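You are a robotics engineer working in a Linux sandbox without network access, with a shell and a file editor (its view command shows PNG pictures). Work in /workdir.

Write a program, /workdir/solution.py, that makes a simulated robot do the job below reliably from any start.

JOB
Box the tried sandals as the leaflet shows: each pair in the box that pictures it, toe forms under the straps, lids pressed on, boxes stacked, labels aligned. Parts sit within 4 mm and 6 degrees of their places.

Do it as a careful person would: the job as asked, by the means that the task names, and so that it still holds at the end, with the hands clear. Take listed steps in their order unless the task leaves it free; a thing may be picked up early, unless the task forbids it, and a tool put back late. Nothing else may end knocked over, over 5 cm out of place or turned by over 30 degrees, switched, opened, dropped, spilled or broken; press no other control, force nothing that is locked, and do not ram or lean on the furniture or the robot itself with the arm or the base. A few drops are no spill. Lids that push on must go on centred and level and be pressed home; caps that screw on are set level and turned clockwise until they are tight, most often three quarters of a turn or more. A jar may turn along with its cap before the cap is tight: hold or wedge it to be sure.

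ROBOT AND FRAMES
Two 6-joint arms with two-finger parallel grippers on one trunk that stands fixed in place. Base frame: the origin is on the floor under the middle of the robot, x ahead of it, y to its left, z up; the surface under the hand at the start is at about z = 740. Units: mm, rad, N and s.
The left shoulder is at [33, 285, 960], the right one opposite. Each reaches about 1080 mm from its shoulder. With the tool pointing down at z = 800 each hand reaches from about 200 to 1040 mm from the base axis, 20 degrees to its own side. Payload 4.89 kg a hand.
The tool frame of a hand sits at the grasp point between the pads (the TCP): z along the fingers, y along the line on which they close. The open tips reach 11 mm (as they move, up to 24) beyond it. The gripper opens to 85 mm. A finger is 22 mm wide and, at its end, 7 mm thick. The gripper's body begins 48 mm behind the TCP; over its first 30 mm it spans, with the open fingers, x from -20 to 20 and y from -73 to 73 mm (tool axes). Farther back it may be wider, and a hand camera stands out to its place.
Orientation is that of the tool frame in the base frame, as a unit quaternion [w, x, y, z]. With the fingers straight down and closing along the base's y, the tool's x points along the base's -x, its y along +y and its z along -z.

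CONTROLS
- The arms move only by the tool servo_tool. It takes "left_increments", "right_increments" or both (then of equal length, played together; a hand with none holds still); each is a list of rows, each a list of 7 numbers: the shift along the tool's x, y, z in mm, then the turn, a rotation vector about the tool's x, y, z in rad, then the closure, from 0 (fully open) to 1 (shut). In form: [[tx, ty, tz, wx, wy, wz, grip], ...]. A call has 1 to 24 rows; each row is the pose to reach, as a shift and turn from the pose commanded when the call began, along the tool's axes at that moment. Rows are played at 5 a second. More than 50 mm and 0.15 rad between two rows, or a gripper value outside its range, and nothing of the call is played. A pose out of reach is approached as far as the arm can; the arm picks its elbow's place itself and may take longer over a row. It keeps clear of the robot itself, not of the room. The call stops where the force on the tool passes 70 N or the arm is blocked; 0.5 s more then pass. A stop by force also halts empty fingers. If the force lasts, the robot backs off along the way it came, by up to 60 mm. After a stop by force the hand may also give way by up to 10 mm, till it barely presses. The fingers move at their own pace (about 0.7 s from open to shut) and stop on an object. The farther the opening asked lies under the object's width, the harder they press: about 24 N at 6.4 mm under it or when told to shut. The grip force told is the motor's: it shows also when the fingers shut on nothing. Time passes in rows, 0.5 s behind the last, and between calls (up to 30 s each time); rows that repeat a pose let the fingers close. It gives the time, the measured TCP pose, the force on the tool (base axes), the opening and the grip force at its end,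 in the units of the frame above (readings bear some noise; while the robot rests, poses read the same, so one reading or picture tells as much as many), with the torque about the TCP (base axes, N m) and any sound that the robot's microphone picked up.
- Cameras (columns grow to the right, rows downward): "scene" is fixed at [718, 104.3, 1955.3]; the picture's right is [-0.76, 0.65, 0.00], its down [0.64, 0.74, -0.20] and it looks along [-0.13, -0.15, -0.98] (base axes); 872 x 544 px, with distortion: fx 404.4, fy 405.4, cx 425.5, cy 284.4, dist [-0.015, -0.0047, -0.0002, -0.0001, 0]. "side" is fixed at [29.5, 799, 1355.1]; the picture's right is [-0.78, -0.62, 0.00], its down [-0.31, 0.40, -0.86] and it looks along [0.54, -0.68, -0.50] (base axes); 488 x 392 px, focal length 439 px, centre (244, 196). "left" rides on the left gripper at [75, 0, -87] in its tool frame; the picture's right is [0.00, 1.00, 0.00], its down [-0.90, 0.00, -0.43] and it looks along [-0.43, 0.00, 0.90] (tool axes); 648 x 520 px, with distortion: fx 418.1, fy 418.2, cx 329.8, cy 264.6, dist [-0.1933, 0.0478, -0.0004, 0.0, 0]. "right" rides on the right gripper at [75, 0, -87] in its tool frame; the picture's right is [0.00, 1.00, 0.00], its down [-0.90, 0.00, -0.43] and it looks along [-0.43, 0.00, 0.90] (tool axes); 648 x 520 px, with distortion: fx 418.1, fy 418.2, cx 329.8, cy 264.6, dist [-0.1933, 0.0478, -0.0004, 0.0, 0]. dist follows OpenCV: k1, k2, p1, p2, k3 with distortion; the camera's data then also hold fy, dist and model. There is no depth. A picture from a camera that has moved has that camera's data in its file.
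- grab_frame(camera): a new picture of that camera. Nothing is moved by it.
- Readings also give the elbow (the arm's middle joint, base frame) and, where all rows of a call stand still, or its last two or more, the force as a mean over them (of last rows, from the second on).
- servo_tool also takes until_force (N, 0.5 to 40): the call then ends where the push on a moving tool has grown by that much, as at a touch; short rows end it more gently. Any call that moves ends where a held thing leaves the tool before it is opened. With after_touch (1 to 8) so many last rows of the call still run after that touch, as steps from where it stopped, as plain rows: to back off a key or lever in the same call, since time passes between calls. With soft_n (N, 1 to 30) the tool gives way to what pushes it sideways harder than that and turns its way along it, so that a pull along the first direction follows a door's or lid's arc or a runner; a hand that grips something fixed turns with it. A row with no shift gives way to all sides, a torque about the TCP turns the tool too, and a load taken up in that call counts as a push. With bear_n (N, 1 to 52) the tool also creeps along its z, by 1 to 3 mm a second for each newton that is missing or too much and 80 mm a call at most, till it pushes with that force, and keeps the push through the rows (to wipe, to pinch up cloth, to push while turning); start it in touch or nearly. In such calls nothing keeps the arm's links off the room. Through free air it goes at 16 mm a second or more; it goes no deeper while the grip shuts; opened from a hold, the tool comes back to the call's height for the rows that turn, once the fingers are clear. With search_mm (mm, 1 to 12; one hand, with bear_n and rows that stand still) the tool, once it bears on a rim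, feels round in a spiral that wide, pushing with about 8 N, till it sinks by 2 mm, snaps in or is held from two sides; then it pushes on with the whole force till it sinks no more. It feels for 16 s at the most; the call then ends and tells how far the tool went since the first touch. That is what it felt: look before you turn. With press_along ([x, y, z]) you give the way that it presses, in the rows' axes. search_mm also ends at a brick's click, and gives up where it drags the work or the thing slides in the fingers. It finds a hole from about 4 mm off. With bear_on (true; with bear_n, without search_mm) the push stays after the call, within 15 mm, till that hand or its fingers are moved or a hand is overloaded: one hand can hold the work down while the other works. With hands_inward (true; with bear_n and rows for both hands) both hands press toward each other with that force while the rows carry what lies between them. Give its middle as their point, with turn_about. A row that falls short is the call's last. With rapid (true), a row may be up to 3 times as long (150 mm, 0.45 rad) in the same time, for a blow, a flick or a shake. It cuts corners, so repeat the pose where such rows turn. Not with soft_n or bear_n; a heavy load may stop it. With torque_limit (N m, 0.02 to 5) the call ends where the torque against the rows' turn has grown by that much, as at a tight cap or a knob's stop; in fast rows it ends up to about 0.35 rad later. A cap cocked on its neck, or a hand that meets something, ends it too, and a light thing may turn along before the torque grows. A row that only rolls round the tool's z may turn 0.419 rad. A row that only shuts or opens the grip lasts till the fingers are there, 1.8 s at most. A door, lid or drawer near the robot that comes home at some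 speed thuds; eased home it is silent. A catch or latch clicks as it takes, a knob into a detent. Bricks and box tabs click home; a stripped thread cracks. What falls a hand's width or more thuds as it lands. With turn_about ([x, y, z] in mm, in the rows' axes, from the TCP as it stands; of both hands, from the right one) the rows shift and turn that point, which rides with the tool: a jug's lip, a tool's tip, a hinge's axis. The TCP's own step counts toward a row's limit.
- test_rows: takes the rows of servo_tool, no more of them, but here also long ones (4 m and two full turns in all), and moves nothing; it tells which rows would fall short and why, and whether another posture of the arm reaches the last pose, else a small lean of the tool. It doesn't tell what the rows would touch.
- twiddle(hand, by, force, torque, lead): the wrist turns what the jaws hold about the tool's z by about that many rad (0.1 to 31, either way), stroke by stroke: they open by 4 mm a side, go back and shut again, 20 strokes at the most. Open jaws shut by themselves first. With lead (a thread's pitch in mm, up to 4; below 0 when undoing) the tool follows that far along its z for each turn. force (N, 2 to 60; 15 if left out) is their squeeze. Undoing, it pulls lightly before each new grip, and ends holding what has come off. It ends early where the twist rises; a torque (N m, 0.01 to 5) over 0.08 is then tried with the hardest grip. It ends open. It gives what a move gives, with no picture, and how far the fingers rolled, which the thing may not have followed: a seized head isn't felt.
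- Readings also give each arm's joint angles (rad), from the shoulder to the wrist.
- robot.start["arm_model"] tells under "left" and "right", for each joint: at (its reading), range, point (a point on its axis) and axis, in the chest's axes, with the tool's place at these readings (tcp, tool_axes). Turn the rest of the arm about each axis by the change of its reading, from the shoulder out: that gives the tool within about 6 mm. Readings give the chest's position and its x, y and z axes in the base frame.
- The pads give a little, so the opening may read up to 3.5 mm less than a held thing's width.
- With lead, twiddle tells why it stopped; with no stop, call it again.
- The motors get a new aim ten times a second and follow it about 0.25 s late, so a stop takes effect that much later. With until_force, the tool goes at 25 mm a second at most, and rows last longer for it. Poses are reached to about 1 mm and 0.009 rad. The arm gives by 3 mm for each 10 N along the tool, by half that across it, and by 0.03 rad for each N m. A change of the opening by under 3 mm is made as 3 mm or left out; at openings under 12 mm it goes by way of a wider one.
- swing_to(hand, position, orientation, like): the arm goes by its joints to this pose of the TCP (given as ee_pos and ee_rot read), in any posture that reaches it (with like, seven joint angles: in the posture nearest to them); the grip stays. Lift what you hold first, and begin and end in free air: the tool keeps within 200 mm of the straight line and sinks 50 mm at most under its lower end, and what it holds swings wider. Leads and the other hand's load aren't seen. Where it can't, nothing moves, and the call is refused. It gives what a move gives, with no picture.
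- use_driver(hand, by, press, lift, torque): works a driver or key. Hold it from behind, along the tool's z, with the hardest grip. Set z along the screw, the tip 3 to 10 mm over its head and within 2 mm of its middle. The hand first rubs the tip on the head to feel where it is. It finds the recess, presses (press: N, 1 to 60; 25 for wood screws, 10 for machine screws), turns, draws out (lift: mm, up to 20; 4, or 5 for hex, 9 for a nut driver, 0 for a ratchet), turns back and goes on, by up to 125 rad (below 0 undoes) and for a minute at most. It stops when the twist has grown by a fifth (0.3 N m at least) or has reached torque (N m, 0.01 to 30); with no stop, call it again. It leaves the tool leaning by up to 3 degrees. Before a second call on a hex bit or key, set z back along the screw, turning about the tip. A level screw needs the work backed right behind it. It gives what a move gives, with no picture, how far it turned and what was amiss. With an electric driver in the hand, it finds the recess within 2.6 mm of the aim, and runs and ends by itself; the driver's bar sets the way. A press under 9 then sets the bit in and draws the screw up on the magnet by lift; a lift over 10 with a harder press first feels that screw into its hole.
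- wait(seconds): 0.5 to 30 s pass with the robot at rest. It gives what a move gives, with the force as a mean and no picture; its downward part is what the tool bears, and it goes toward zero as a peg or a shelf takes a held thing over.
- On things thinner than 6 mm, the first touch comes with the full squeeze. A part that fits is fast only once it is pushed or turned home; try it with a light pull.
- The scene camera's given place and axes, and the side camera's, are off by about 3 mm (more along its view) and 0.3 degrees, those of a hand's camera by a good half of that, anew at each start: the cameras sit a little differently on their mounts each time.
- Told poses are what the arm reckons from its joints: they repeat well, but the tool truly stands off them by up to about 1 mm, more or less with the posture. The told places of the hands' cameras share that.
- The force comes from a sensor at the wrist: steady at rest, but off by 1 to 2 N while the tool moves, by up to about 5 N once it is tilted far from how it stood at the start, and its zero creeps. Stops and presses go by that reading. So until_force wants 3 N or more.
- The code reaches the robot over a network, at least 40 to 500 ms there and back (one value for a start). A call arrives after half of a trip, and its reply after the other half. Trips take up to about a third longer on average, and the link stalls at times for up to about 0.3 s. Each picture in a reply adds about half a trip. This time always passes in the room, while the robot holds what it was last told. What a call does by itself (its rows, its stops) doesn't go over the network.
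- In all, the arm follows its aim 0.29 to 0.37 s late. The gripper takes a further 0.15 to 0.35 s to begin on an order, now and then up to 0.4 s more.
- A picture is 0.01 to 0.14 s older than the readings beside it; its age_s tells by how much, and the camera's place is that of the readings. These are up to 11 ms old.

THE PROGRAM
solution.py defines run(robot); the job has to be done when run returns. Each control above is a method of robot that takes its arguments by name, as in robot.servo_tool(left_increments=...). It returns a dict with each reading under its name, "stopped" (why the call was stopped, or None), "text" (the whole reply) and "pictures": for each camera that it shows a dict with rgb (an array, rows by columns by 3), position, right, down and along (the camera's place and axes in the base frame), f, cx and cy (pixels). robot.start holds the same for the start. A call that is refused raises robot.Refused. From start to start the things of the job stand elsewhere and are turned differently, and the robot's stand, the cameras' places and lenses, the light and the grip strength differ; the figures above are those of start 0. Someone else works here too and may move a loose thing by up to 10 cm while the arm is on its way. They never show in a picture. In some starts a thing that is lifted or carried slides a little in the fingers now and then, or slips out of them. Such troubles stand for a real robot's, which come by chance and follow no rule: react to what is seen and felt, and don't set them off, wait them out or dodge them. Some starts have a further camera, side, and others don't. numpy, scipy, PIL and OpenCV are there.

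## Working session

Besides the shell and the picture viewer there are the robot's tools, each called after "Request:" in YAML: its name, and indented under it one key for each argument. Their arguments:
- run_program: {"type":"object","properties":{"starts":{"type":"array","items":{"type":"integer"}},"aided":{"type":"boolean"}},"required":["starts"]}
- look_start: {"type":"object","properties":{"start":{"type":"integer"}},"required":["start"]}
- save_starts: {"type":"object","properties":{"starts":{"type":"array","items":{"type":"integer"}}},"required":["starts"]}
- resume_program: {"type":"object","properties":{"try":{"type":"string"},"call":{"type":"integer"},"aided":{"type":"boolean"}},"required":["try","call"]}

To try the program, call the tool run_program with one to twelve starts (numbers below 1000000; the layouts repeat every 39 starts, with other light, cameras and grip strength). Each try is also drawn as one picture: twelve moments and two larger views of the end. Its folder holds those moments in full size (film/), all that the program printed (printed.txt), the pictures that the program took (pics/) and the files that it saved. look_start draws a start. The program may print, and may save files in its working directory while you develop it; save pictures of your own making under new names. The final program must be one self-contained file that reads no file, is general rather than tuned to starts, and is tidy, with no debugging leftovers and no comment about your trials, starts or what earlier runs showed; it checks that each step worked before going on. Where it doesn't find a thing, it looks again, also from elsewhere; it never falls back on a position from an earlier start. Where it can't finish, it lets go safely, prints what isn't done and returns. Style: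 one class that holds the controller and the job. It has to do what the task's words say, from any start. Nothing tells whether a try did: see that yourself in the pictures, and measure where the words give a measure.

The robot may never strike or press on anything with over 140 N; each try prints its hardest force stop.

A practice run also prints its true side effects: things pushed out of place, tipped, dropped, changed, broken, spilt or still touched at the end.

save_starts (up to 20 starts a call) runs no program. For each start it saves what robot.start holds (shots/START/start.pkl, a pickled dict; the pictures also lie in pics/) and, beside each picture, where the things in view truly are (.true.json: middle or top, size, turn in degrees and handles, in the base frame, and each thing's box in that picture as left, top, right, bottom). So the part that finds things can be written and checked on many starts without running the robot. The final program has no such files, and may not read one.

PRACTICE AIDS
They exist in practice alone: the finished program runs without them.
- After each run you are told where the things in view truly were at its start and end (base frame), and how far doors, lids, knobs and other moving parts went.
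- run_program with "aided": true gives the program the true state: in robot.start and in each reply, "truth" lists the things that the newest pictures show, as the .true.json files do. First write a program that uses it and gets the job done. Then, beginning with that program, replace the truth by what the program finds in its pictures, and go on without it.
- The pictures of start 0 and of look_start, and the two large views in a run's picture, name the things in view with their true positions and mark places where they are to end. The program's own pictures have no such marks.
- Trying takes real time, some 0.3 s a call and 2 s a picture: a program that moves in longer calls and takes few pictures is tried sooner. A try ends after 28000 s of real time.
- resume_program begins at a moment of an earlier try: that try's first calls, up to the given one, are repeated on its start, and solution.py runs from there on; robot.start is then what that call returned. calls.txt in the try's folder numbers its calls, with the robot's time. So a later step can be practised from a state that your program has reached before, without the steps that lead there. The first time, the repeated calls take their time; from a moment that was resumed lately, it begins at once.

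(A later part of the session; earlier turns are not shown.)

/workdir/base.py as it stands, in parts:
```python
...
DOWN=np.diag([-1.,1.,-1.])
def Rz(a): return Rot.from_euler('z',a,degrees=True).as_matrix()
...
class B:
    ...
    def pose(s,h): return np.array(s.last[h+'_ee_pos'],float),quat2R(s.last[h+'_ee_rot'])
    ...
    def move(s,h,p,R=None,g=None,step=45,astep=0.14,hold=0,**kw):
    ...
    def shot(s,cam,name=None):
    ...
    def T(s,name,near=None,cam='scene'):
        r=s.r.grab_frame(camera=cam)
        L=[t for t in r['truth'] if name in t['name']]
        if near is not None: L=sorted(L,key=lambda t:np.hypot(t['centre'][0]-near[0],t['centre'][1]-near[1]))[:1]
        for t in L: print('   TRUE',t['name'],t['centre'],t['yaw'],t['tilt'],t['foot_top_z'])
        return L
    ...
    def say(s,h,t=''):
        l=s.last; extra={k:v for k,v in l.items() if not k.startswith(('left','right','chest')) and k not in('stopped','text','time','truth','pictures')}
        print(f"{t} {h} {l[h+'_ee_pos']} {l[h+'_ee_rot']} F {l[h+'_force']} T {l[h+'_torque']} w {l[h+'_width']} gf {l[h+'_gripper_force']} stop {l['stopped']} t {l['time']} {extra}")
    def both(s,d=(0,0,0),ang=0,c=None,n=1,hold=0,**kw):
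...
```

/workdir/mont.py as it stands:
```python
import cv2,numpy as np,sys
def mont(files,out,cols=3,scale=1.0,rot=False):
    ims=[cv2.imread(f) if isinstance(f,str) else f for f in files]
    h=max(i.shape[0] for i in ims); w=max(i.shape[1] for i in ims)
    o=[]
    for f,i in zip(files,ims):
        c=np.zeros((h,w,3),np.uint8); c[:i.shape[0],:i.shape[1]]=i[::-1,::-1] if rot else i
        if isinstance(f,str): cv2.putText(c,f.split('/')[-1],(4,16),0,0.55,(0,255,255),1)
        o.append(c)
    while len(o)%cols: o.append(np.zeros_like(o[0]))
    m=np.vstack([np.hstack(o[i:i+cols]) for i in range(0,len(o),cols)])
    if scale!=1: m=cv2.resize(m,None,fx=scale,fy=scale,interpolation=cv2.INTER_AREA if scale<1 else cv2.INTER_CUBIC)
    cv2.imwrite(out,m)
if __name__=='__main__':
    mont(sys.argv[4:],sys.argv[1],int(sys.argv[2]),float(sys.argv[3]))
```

Request:
run_program:
  starts: [2]
  aided: true

```text
start 2: the program ran to its end; ended at 27 s after 23 calls; force stops 0; side effects: box coral/cap is still touched; picture: runs/008_start2/film.png
truly, at the start (base frame, mm): coral slide sandal middle [413.0, -439.0, 775.0], turned -3.0 degrees; toe form middle [635.0, 385.0, 758.0], turned 125.0 degrees; coral slide sandal middle [437.0, 221.0, 775.0], turned 177.0 degrees; toe form middle [624.0, -484.0, 758.0], turned -71.0 degrees; lagoon sandal box middle [440.0, -163.0, 797.0], turned -90.0 degrees; teal cross-strap sandal middle [437.0, 357.0, 774.0], turned 172.0 degrees; toe form middle [796.0, 353.0, 758.0], turned -87.0 degrees; teal cross-strap sandal middle [437.0, -330.0, 774.0], turned 3.0 degrees; toe form middle [774.0, -455.0, 758.0], turned 153.0 degrees; navy box lid middle [712.0, 117.0, 763.0], turned -180.0 degrees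; navy box lid middle [712.0, -227.0, 763.0], turned -180.0 degrees; coral sandal box middle [440.0, 53.0, 797.0], turned -90.0 degrees; returns board middle [540.0, -55.0, 744.0], turned -90.0 degrees; number one cube middle [580.0, -584.0, 754.0], turned -88.0 degrees; number nine cube middle [642.0, -584.0, 754.0], turned -89.0 degrees; number three cube middle [704.0, -584.0, 754.0], turned -92.0 degrees
truly, at the end (base frame, mm): coral slide sandal middle [413.0, -439.0, 775.0], turned -3.0 degrees; toe form middle [635.0, 385.0, 758.0], turned 125.0 degrees; coral slide sandal middle [437.0, 221.0, 775.0], turned 177.0 degrees; toe form middle [624.0, -484.0, 758.0], turned -71.0 degrees; lagoon sandal box middle [440.0, -163.0, 797.0], turned -90.0 degrees; teal cross-strap sandal middle [437.0, 357.0, 774.0], turned 172.0 degrees; toe form middle [796.0, 353.0, 758.0], turned -87.0 degrees; teal cross-strap sandal middle [437.0, -330.0, 774.0], turned 3.0 degrees; toe form middle [774.0, -455.0, 758.0], turned 153.0 degrees; navy box lid middle [546.0, 80.0, 847.0], turned -124.0 degrees; navy box lid middle [712.0, -227.0, 763.0], turned -180.0 degrees; coral sandal box middle [440.0, 53.0, 797.0], turned -90.0 degrees; returns board middle [540.0, -55.0, 744.0], turned -90.0 degrees; boxing leaflet middle [925.0, -101.0, 873.0], turned -90.0 degrees; display board middle [665.0, -60.0, 487.0], turned -90.0 degrees; shoe rest middle [624.0, 265.0, 511.0], turned -180.0 degrees
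right_force: [-1.4, -8.1, 1.0]
right_mean force: [-0.95, -5.72, 0.85]
right_torque: [-0.07, -0.15, 0.1]
right_width: 68.5
right_gripper_force: 0.4
right_joint angles: [0.34, 0.848, 0.0, 1.337, 2.185, 1.574, -1.234]
right_elbow: [358.1, -307.0, 1241.0]
left joints allow a turn about the tool's z of: [1.396, -4.538]
right joints allow a turn about the tool's z of: [4.189, -1.745]
chest position: [-0.2, 0.0, 959.9]
chest axes: [[1.0, 0.0, 0.0], [0.0, 1.0, 0.0], [0.0, 0.0, 1.0]]
   TRUE navy box lid [712.0, 117.0, 763.0] -180.0 0 [749.0, 777.0]
both left [712.4, 281.6, 893.5] [0.001, 0.707, 0.707, 0.002] F [0.2, 7.5, -0.2] T [0.07, 0.02, -0.01] w 68.5 gf 0.4 stop None t 17.7 {}
     right [711.6, -47.6, 893.3] [0.001, 0.708, -0.706, 0.002] F [-0.8, -7.9, 0.0] T [-0.02, -0.11, 0.07] w 68.5 gf 0.4 stop None t 17.7 {}
     mid [712.  117.  893.4] gap 329.2010328051843 [0.007, 0.522, 0.0, 1.564, 2.089, 1.573, -1.564] [0.34, 0.707, 0.0, 1.251, 1.958, 1.574, -1.23]
   TRUE navy box lid [712.0, 117.0, 883.0] 180.0 0 [869.0, 897.0]
both left [284.3, 48.9, 896.0] [-0.002, -0.001, 1.0, 0.002] F [-0.1, 0.3, -0.1] T [-0.03, 0.01, -0.02] w 68.5 gf 0.0 stop None t 22.5 {}
     right [595.5, 57.8, 894.4] [-0.002, 1.0, 0.001, 0.002] F [0.0, 0.5, 1.0] T [-0.06, -0.01, 0.0] w 68.5 gf 0.1 stop None t 22.5 {}
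     mid [439.9   53.35 895.2 ] gap 311.3313508145301 [0.712, 0.021, 0.0, 2.231, 2.246, 1.571, 0.714] [0.541, 0.628, 0.0, 1.386, 2.018, 1.569, -2.604]
   TRUE navy box lid [546.0, 80.0, 846.0] -124.0 10 [809.0, 883.0]
both left [297.3, 49.1, 895.9] [-0.002, -0.001, 1.0, 0.002] F [-0.6, -0.2, 0.2] T [0.03, -0.08, -0.01] w 68.5 gf 0.1 stop None t 24.9 {}
     right [582.4, 57.3, 894.6] [-0.002, 1.0, 0.001, 0.002] F [-0.5, 0.6, 0.6] T [-0.07, -0.08, 0.01] w 68.5 gf 0.1 stop None t 24.9 {}
     mid [439.85  53.2  895.25] gap 285.2208617895963 [0.691, 0.037, 0.0, 2.213, 2.246, 1.571, 0.693] [0.55, 0.606, 0.0, 1.422, 2.033, 1.569, -2.594]
   TRUE navy box lid [546.0, 80.0, 846.0] -124.0 10 [809.0, 883.0]
both left [297.0, 49.3, 880.9] [-0.002, -0.001, 1.0, 0.002] F [-0.1, -0.3, 0.8] T [0.04, -0.01, 0.01] w 68.5 gf 0.0 stop None t 26.3 {}
     right [582.4, 57.3, 880.7] [-0.001, 1.0, 0.001, 0.002] F [-0.3, 1.0, 4.4] T [-0.23, -0.05, 0.03] w 68.5 gf 0.8 stop None t 26.3 {}
     mid [439.7  53.3 880.8] gap 285.512171369278 [0.693, 0.065, 0.0, 2.234, 2.292, 1.571, 0.693] [0.55, 0.621, 0.0, 1.435, 2.059, 1.571, -2.594]
   TRUE navy box lid [546.0, 80.0, 847.0] -124.0 11 [807.0, 886.0]
```

```bash
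cd /workdir; d=$(ls -d runs/*|tail -1); cat $d/printed.txt; cat $d/calls.txt | tail -3; python3 mont.py tmp/m.png 3 0.9 $d/l[123].png $d/r[123].png $d/s2.png $d/d2.png
```

```text
move left to [712 289 900] got [712.4 289.5 900.2] err 0.2deg F [-0.4, 0.0, 0.2] T [0.0, -0.08, 0.0] w 68.5 gf 0.0 stop None t 3.1
move right to [712 -55 900] got [711.6 -55.3 899. ] err 0.2deg F [-0.6, 0.0, 0.7] T [0.0, -0.11, 0.0] w 68.5 gf 0.1 stop None t 6.2
both left [712.5, 288.6, 773.8] [0.002, 0.707, 0.707, 0.0] F [-0.2, -0.1, 0.5] T [0.02, -0.03, 0.01] w 68.5 gf 0.1 stop None t 12.1 {}
     right [711.9, -55.0, 773.3] [0.0, 0.708, -0.706, 0.0] F [0.0, 0.5, 0.8] T [-0.08, -0.02, 0.01] w 68.5 gf 0.0 stop None t 12.1 {}
     mid [712.2  116.8  773.55] gap 343.6008876589233 [-0.005, 0.688, 0.0, 1.653, 2.342, 1.567, -1.576] [0.33, 0.84, 0.0, 1.354, 2.194, 1.571, -1.243]
both left [712.1, 281.7, 773.9] [0.0, 0.706, 0.708, 0.001] F [-0.1, 9.1, 0.4] T [0.03, -0.04, 0.03] w 68.5 gf 0.2 stop None t 15.1 {}
     right [712.0, -47.3, 773.1] [0.001, 0.708, -0.706, 0.001] F [-1.4, -8.1, 1.0] T [-0.07, -0.15, 0.1] w 68.5 gf 0.4 stop None t 15.1 {}
     mid [712.05 117.2  773.5 ] gap 329.00098784046224 [0.007, 0.689, 0.0, 1.648, 2.34, 1.573, -1.562] [0.34, 0.848, 0.0, 1.337, 2.185, 1.574, -1.234]
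time: 15.1
left_ee_pos: [712.1, 281.7, 773.9]
left_ee_rot: [0.0, 0.706, 0.708, 0.001]
left_force: [-0.1, 9.1, 0.4]
left_mean force: [-0.03, 6.28, 0.22]
left_torque: [0.03, -0.04, 0.03]
left_width: 68.5
left_gripper_force: 0.2
left_joint angles: [0.007, 0.689, 0.0, 1.648, 2.34, 1.573, -1.562]
left_elbow: [330.0, 411.0, 1288.1]
right_ee_pos: [712.0, -47.3, 773.1]
right_ee_rot: [0.001, 0.708, -0.706, 0.001]
right_force: [-1.4, -8.1, 1.0]
right_mean force: [-0.95, -5.72, 0.85]
right_torque: [-0.07, -0.15, 0.1]
right_width: 68.5
right_gripper_force: 0.4
right_joint angles: [0.34, 0.848, 0.0, 1.337, 2.185, 1.574, -1.234]
right_elbow: [358.1, -307.0, 1241.0]
left joints allow a turn about the tool's z of: [1.396, -4.538]
right joints allow a turn about the tool's z of: [4.189, -1.745]
chest position: [-0.2, 0.0, 959.9]
chest axes: [[1.0, 0.0, 0.0], [0.0, 1.0, 0.0], [0.0, 0.0, 1.0]]
   TRUE navy box lid [712.0, 117.0, 763.0] -180.0 0 [749.0, 777.0]
both left [712.4, 281.6, 893.5] [0.001, 0.707, 0.707, 0.002] F [0.2, 7.5, -0.2] T [0.07, 0.02, -0.01] w 68.5 gf 0.4 stop None t 17.7 {}
     right [711.6, -47.6, 893.3] [0.001, 0.708, -0.706, 0.002] F [-0.8, -7.9, 0.0] T [-0.02, -0.11, 0.07] w 68.5 gf 0.4 stop None t 17.7 {}
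     mid [712.  117.  893.4] gap 329.2010328051843 [0.007, 0.522, 0.0, 1.564, 2.089, 1.573, -1.564] [0.34, 0.707, 0.0, 1.251, 1.958, 1.574, -1.23]
   TRUE navy box lid [712.0, 117.0, 883.0] 180.0 0 [869.0, 897.0]
both left [284.3, 48.9, 896.0] [-0.002, -0.001, 1.0, 0.002] F [-0.1, 0.3, -0.1] T [-0.03, 0.01, -0.02] w 68.5 gf 0.0 stop None t 22.5 {}
     right [595.5, 57.8, 894.4] [-0.002, 1.0, 0.001, 0.002] F [0.0, 0.5, 1.0] T [-0.06, -0.01, 0.0] w 68.5 gf 0.1 stop None t 22.5 {}
     mid [439.9   53.35 895.2 ] gap 311.3313508145301 [0.712, 0.021, 0.0, 2.231, 2.246, 1.571, 0.714] [0.541, 0.628, 0.0, 1.386, 2.018, 1.569, -2.604]
   TRUE navy box lid [546.0, 80.0, 846.0] -124.0 10 [809.0, 883.0]
both left [297.3, 49.1, 895.9] [-0.002, -0.001, 1.0, 0.002] F [-0.6, -0.2, 0.2] T [0.03, -0.08, -0.01] w 68.5 gf 0.1 stop None t 24.9 {}
     right [582.4, 57.3, 894.6] [-0.002, 1.0, 0.001, 0.002] F [-0.5, 0.6, 0.6] T [-0.07, -0.08, 0.01] w 68.5 gf 0.1 stop None t 24.9 {}
     mid [439.85  53.2  895.25] gap 285.2208617895963 [0.691, 0.037, 0.0, 2.213, 2.246, 1.571, 0.693] [0.55, 0.606, 0.0, 1.422, 2.033, 1.569, -2.594]
   TRUE navy box lid [546.0, 80.0, 846.0] -124.0 10 [809.0, 883.0]
both left [297.0, 49.3, 880.9] [-0.002, -0.001, 1.0, 0.002] F [-0.1, -0.3, 0.8] T [0.04, -0.01, 0.01] w 68.5 gf 0.0 stop None t 26.3 {}
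     right [582.4, 57.3, 880.7] [-0.001, 1.0, 0.001, 0.002] F [-0.3, 1.0, 4.4] T [-0.23, -0.05, 0.03] w 68.5 gf 0.8 stop None t 26.3 {}
     mid [439.7  53.3 880.8] gap 285.512171369278 [0.693, 0.065, 0.0, 2.234, 2.292, 1.571, 0.693] [0.55, 0.621, 0.0, 1.435, 2.059, 1.571, -2.594]
   TRUE navy box lid [546.0, 80.0, 847.0] -124.0 11 [807.0, 886.0]
21 26.3 s grab_frame
22 26.4 s grab_frame
23 26.5 s grab_frame
```

View /workdir/tmp/m.png

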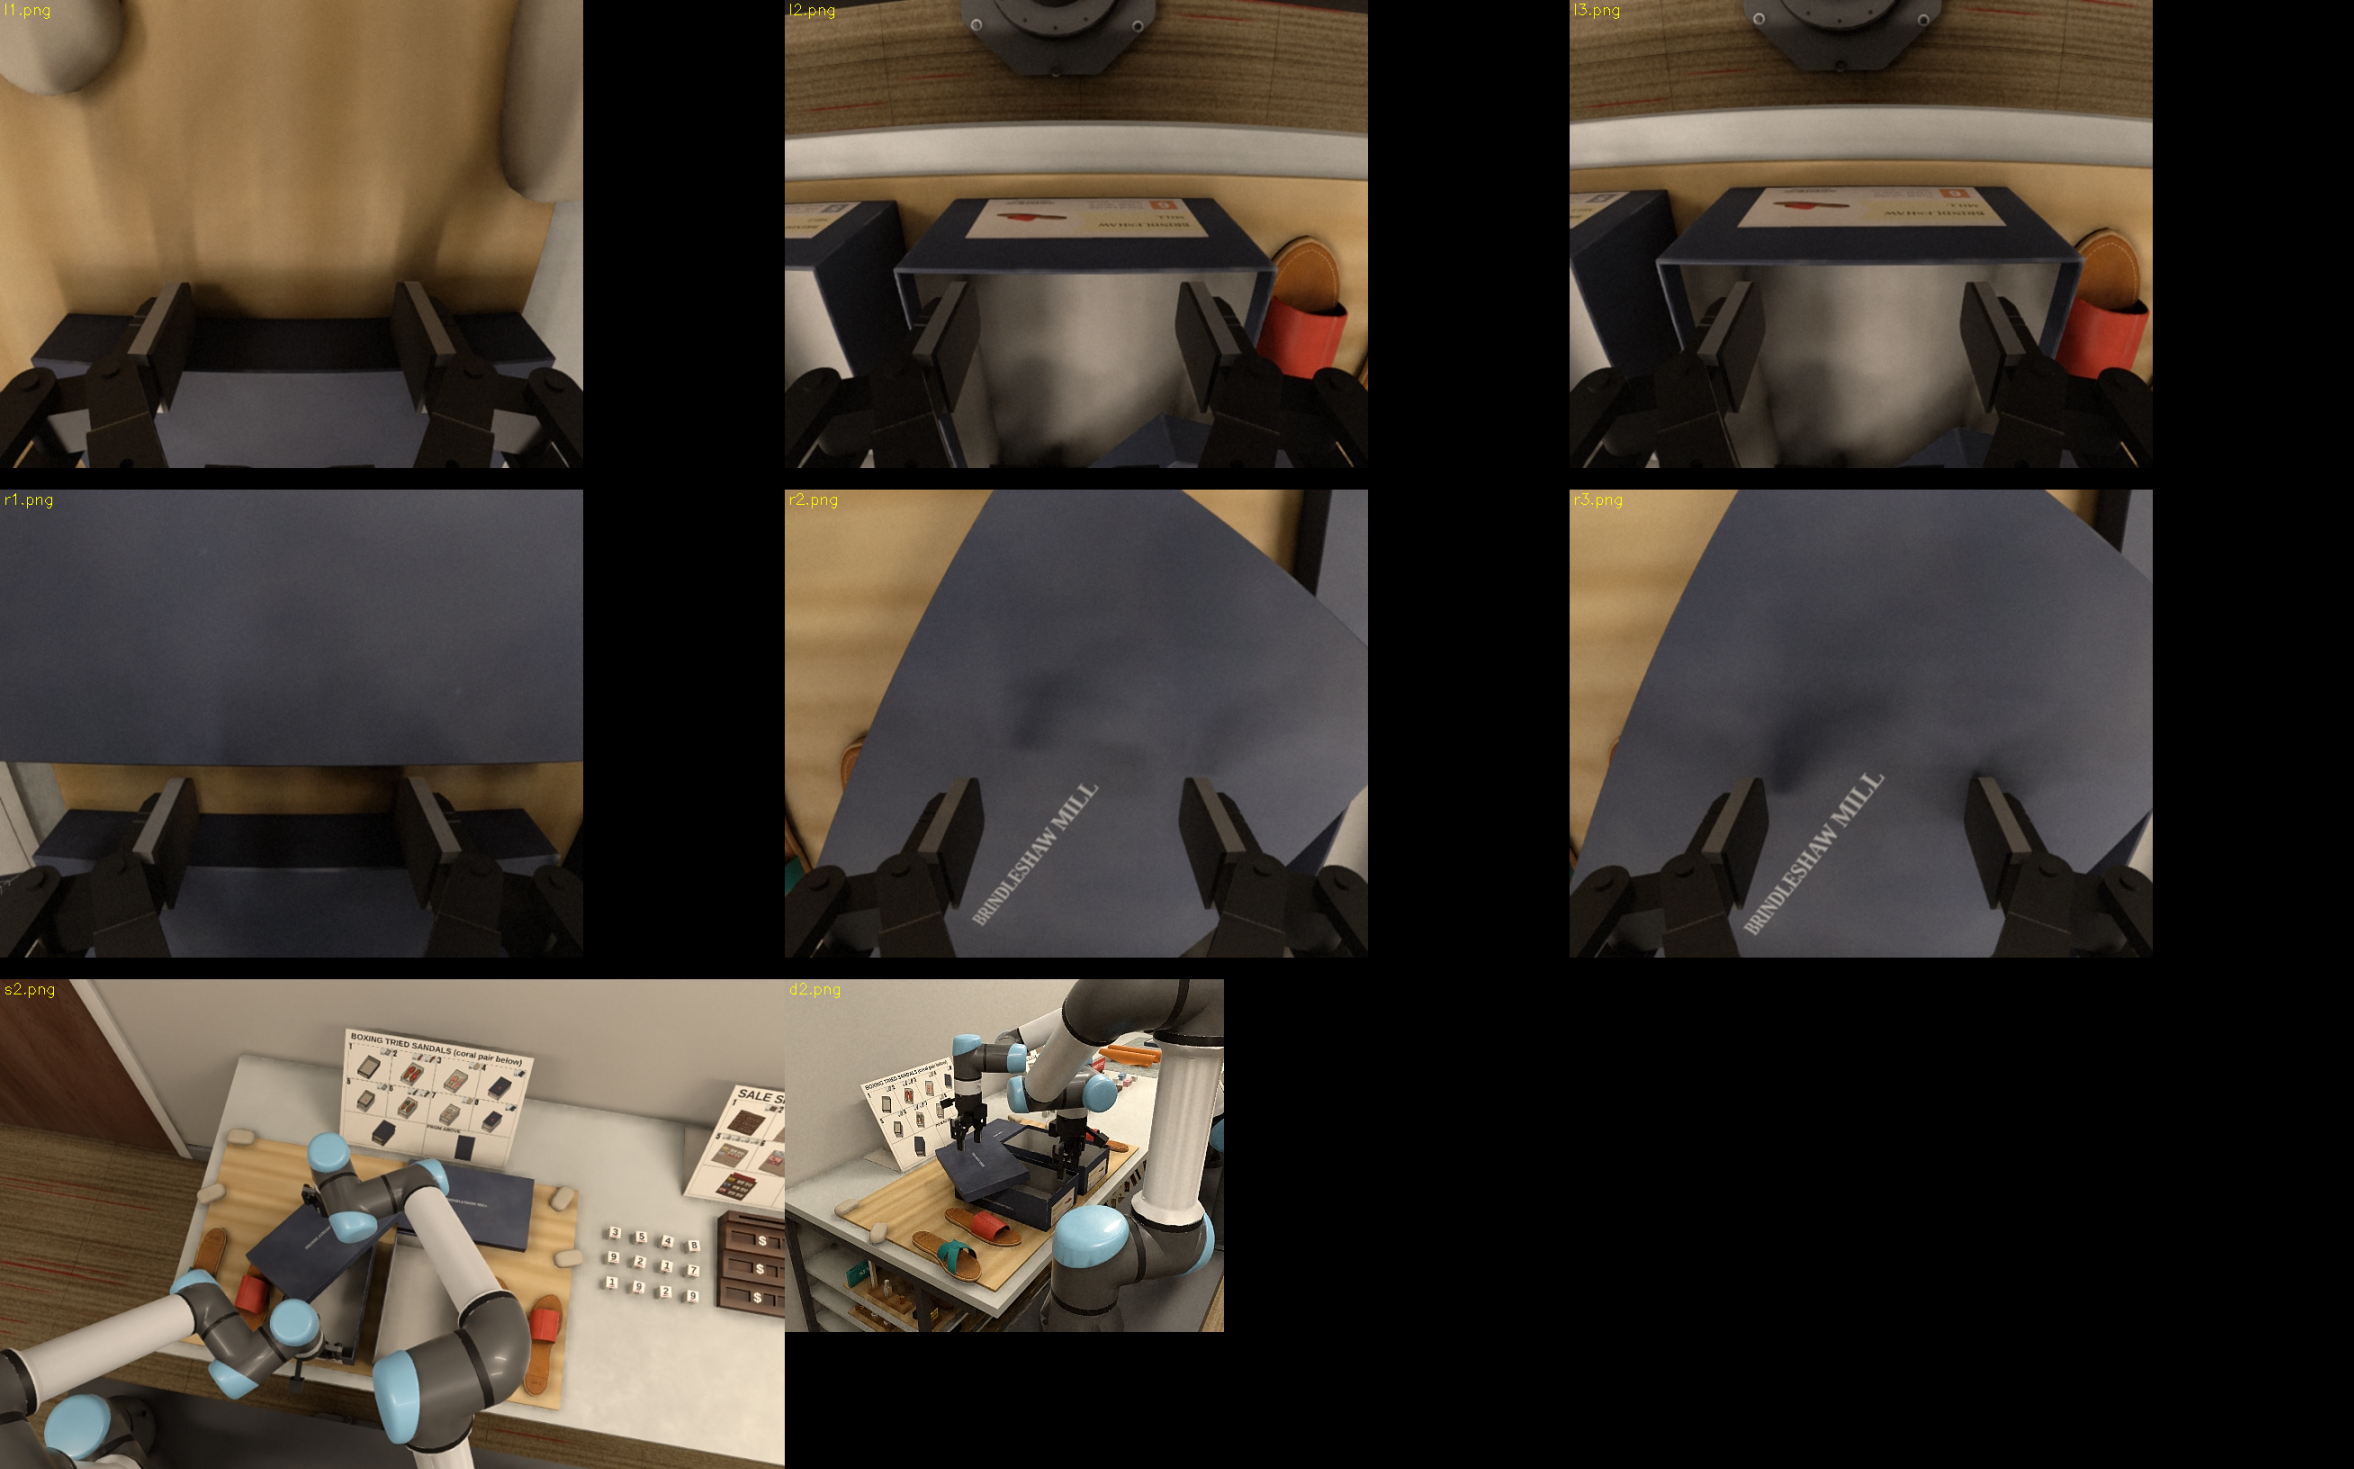

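```bash
cd /workdir; cat >> base.py <<'E'
    def carry(s,d=(0,0,0),ang=0,n=1,hold=0,**kw):
        P={h:s.pose(h) for h in('left','right')}
        c=(P['left'][0]+P['right'][0])/2
        a={}
        for h,(p,R) in P.items():
            rows=[[*map(float,R.T@np.array(d,float)*k/n),*map(float,R.T@np.array([0,0,np.radians(ang)*k/n])),s.grip[h]] for k in range(1,n+1)]
            a[h+'_increments']=rows+rows[-1:]*hold
        p,R=P['right']
        s.last=s.r.servo_tool(**a,turn_about=[float(v) for v in R.T@(c-p)],**kw); s.say('left','carry'); s.say('right','     ')
        print('     mid',(s.pose('left')[0]+s.pose('right')[0])/2,'gap',np.linalg.norm(s.pose('left')[0]-s.pose('right')[0]))
        return s.last
    def mid(s): return (s.pose('left')[0]+s.pose('right')[0])/2
E
cat base.py > solution.py; cat >> solution.py <<'E'
def run(robot):
    b=B(robot)
    x,y=712,117
    b.move('left',[x,y+172,900],Rz(-90)@DOWN,0.2)
    b.move('right',[x,y-172,900],Rz(90)@DOWN,0.2)
    b.both((0,0,-126),n=6,until_force=5)
    H=dict(hands_inward=True,bear_n=12)
    b.carry(hold=10,**H)
    b.carry((0,0,120),n=8,**H); b.T('lid',(x,y))
    b.carry((-272,-64,0),ang=90,n=22,hold=2,**H); b.T('lid',(440,53))
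    b.shot('left','l2'); b.shot('right','r2')
    m=b.mid()
    b.carry((440-m[0],53-m[1],-18),n=3,hold=2,**H); b.T('lid',(440,53));b.shot('left','l3'); b.shot('right','r3')
    for i in range(8):
        r=b.carry((0,0,-4),n=2); b.T('lid',(440,53))
        if r['left_force'][2]+r['right_force'][2]>25: break
    b.shot('left','l4'); b.shot('right','r4'); b.T('box',(440,53))
E
```

```text
(no output)
```

Request:
run_program:
  starts: [2]
  aided: true

```text
start 2: the program ran to its end; ended at 29 s after 19 calls; force stops 0; side effects: box coral/cap is still touched; box coral/cap does not stay where it was left; picture: runs/009_start2/film.png
truly, at the start (base frame, mm): coral slide sandal middle [413.0, -439.0, 775.0], turned -3.0 degrees; toe form middle [635.0, 385.0, 758.0], turned 125.0 degrees; coral slide sandal middle [437.0, 221.0, 775.0], turned 177.0 degrees; toe form middle [624.0, -484.0, 758.0], turned -71.0 degrees; lagoon sandal box middle [440.0, -163.0, 797.0], turned -90.0 degrees; teal cross-strap sandal middle [437.0, 357.0, 774.0], turned 172.0 degrees; toe form middle [796.0, 353.0, 758.0], turned -87.0 degrees; teal cross-strap sandal middle [437.0, -330.0, 774.0], turned 3.0 degrees; toe form middle [774.0, -455.0, 758.0], turned 153.0 degrees; navy box lid middle [712.0, 117.0, 763.0], turned -180.0 degrees; navy box lid middle [712.0, -227.0, 763.0], turned -180.0 degrees; coral sandal box middle [440.0, 53.0, 797.0], turned -90.0 degrees; returns board middle [540.0, -55.0, 744.0], turned -90.0 degrees; number one cube middle [580.0, -584.0, 754.0], turned -88.0 degrees; number nine cube middle [642.0, -584.0, 754.0], turned -89.0 degrees; number three cube middle [704.0, -584.0, 754.0], turned -92.0 degrees
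truly, at the end (base frame, mm): coral slide sandal middle [413.0, -439.0, 775.0], turned -3.0 degrees; toe form middle [635.0, 385.0, 758.0], turned 125.0 degrees; coral slide sandal middle [437.0, 221.0, 775.0], turned 177.0 degrees; toe form middle [624.0, -484.0, 758.0], turned -71.0 degrees; lagoon sandal box middle [440.0, -163.0, 797.0], turned -90.0 degrees; teal cross-strap sandal middle [437.0, 357.0, 774.0], turned 172.0 degrees; toe form middle [796.0, 353.0, 758.0], turned -87.0 degrees; teal cross-strap sandal middle [437.0, -330.0, 774.0], turned 3.0 degrees; toe form middle [774.0, -455.0, 758.0], turned 153.0 degrees; navy box lid middle [515.0, 67.0, 865.0], turned -115.0 degrees; navy box lid middle [712.0, -227.0, 763.0], turned -180.0 degrees; coral sandal box middle [436.0, 53.0, 797.0], turned -90.0 degrees; returns board middle [540.0, -55.0, 744.0], turned -90.0 degrees; boxing leaflet middle [925.0, -101.0, 873.0], turned -90.0 degrees; display board middle [665.0, -60.0, 487.0], turned -90.0 degrees; shoe rest middle [624.0, 265.0, 511.0], turned -180.0 degrees
11.9 -55.6 899.5] err 0.2deg F [0.1, 0.0, 0.1] T [0.01, -0.01, 0.01] w 68.5 gf 0.1 stop None t 6.4
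both left [713.1, 288.9, 774.1] [0.001, 0.708, 0.707, -0.002] F [-0.2, -0.2, 0.2] T [0.02, -0.03, 0.0] w 68.5 gf 0.1 stop None t 12.1 {}
     right [712.2, -55.4, 773.7] [0.0, -0.706, 0.708, 0.0] F [0.4, 0.1, 1.2] T [-0.03, 0.05, 0.01] w 68.5 gf 0.0 stop None t 12.1 {}
     mid [712.65 116.75 773.9 ] gap 344.30140865236086 [-0.005, 0.689, 0.0, 1.648, 2.335, 1.567, -1.578] [0.33, 0.84, 0.0, 1.353, 2.19, 1.571, -1.239]
carry left [713.4, 281.6, 773.3] [-0.001, 0.708, 0.706, 0.0] F [0.0, 12.0, 0.0] T [0.03, -0.08, -0.08] w 68.5 gf 0.7 stop None t 15.1 {}
      right [712.2, -47.7, 773.7] [-0.002, -0.707, 0.707, -0.001] F [-0.3, -11.9, 1.5] T [-0.04, 0.06, 0.14] w 68.5 gf 0.9 stop None t 15.1 {}
     mid [712.8  116.95 773.5 ] gap 329.30242938672654
carry left [712.7, 281.1, 893.1] [-0.001, 0.707, 0.707, 0.001] F [0.4, 12.2, -0.8] T [0.05, -0.02, -0.03] w 68.5 gf 0.6 stop None t 17.3 {}
      right [712.3, -47.9, 893.3] [0.002, 0.708, -0.707, 0.001] F [-1.2, -11.9, 0.2] T [-0.07, -0.11, 0.18] w 68.5 gf 0.9 stop None t 17.3 {}
     mid [712.5 116.6 893.2] gap 329.00030395122735
   TRUE navy box lid [712.0, 116.0, 883.0] 180.0 0 [869.0, 897.0]
carry left [300.2, 55.9, 894.4] [-0.002, 0.001, 1.0, 0.001] F [-0.5, 0.0, -0.5] T [-0.01, -0.07, -0.01] w 68.5 gf 0.0 stop None t 22.9 {}
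      right [588.6, 57.3, 894.7] [-0.002, 1.0, -0.002, 0.004] F [-0.3, 0.1, 0.6] T [0.0, -0.04, 0.0] w 68.5 gf 0.0 stop None t 22.9 {}
     mid [444.4   56.6  894.55] gap 288.40355406964045
   TRUE navy box lid [522.0, 70.0, 859.0] -115.0 0 [845.0, 873.0]
carry left [305.7, 52.3, 876.4] [-0.001, 0.001, 1.0, 0.0] F [-0.5, -0.2, 0.3] T [0.03, -0.06, 0.01] w 68.5 gf 0.1 stop None t 26.0 {}
      right [577.5, 54.4, 889.1] [-0.007, 1.0, -0.003, 0.006] F [5.0, 0.9, 26.6] T [0.06, -0.03, 0.01] w 66.0 gf 9.8 stop None t 26.0 {}
     mid [441.6   53.35 882.75] gap 272.10464898637804
   TRUE navy box lid [516.0, 69.0, 860.0] -115.0 3 [839.0, 882.0]
carry left [305.4, 52.3, 872.5] [-0.001, 0.001, 1.0, 0.0] F [0.1, 0.1, 0.5] T [-0.01, 0.01, 0.0] w 68.5 gf 0.1 stop None t 28.3 {}
      right [578.2, 54.4, 885.9] [-0.009, 1.0, -0.004, 0.006] F [6.6, 2.4, 27.4] T [0.16, 0.11, -0.07] w 71.6 gf 14.0 stop None t 28.3 {}
     mid [441.8   53.35 879.2 ] gap 273.13698028644905
   TRUE navy box lid [515.0, 67.0, 864.0] -115.0 8 [828.0, 901.0]
   TRUE coral sandal box [436.0, 53.0, 797.0] -90.0 0 [749.0, 845.0]
```

```bash
cd /workdir; d=$(ls -d runs/*|tail -1); cut -c1-220 $d/printed.txt | head -34; cat $d/calls.txt | tail -3; python3 mont.py tmp/m.png 3 0.7 $d/l[234].png $d/r[234].png
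```

```text
move left to [712 289 900] got [712.4 288.8 899.8] err 0.3deg F [-0.1, -0.1, 0.0] T [0.01, -0.02, 0.0] w 68.5 gf 0.0 stop None t 3.3
move right to [712 -55 900] got [711.9 -55.6 899.5] err 0.2deg F [0.1, 0.0, 0.1] T [0.01, -0.01, 0.01] w 68.5 gf 0.1 stop None t 6.4
both left [713.1, 288.9, 774.1] [0.001, 0.708, 0.707, -0.002] F [-0.2, -0.2, 0.2] T [0.02, -0.03, 0.0] w 68.5 gf 0.1 stop None t 12.1 {}
     right [712.2, -55.4, 773.7] [0.0, -0.706, 0.708, 0.0] F [0.4, 0.1, 1.2] T [-0.03, 0.05, 0.01] w 68.5 gf 0.0 stop None t 12.1 {}
     mid [712.65 116.75 773.9 ] gap 344.30140865236086 [-0.005, 0.689, 0.0, 1.648, 2.335, 1.567, -1.578] [0.33, 0.84, 0.0, 1.353, 2.19, 1.571, -1.239]
carry left [713.4, 281.6, 773.3] [-0.001, 0.708, 0.706, 0.0] F [0.0, 12.0, 0.0] T [0.03, -0.08, -0.08] w 68.5 gf 0.7 stop None t 15.1 {}
      right [712.2, -47.7, 773.7] [-0.002, -0.707, 0.707, -0.001] F [-0.3, -11.9, 1.5] T [-0.04, 0.06, 0.14] w 68.5 gf 0.9 stop None t 15.1 {}
     mid [712.8  116.95 773.5 ] gap 329.30242938672654
carry left [712.7, 281.1, 893.1] [-0.001, 0.707, 0.707, 0.001] F [0.4, 12.2, -0.8] T [0.05, -0.02, -0.03] w 68.5 gf 0.6 stop None t 17.3 {}
      right [712.3, -47.9, 893.3] [0.002, 0.708, -0.707, 0.001] F [-1.2, -11.9, 0.2] T [-0.07, -0.11, 0.18] w 68.5 gf 0.9 stop None t 17.3 {}
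     mid [712.5 116.6 893.2] gap 329.00030395122735
   TRUE navy box lid [712.0, 116.0, 883.0] 180.0 0 [869.0, 897.0]
carry left [300.2, 55.9, 894.4] [-0.002, 0.001, 1.0, 0.001] F [-0.5, 0.0, -0.5] T [-0.01, -0.07, -0.01] w 68.5 gf 0.0 stop None t 22.9 {}
      right [588.6, 57.3, 894.7] [-0.002, 1.0, -0.002, 0.004] F [-0.3, 0.1, 0.6] T [0.0, -0.04, 0.0] w 68.5 gf 0.0 stop None t 22.9 {}
     mid [444.4   56.6  894.55] gap 288.40355406964045
   TRUE navy box lid [522.0, 70.0, 859.0] -115.0 0 [845.0, 873.0]
carry left [305.7, 52.3, 876.4] [-0.001, 0.001, 1.0, 0.0] F [-0.5, -0.2, 0.3] T [0.03, -0.06, 0.01] w 68.5 gf 0.1 stop None t 26.0 {}
      right [577.5, 54.4, 889.1] [-0.007, 1.0, -0.003, 0.006] F [5.0, 0.9, 26.6] T [0.06, -0.03, 0.01] w 66.0 gf 9.8 stop None t 26.0 {}
     mid [441.6   53.35 882.75] gap 272.10464898637804
   TRUE navy box lid [516.0, 69.0, 860.0] -115.0 3 [839.0, 882.0]
carry left [305.4, 52.3, 872.5] [-0.001, 0.001, 1.0, 0.0] F [0.1, 0.1, 0.5] T [-0.01, 0.01, 0.0] w 68.5 gf 0.1 stop None t 28.3 {}
      right [578.2, 54.4, 885.9] [-0.009, 1.0, -0.004, 0.006] F [6.6, 2.4, 27.4] T [0.16, 0.11, -0.07] w 71.6 gf 14.0 stop None t 28.3 {}
     mid [441.8   53.35 879.2 ] gap 273.13698028644905
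   TRUE navy box lid [515.0, 67.0, 864.0] -115.0 8 [828.0, 901.0]
   TRUE coral sandal box [436.0, 53.0, 797.0] -90.0 0 [749.0, 845.0]
17 28.4 s grab_frame
18 28.6 s grab_frame
19 28.6 s grab_frame
```

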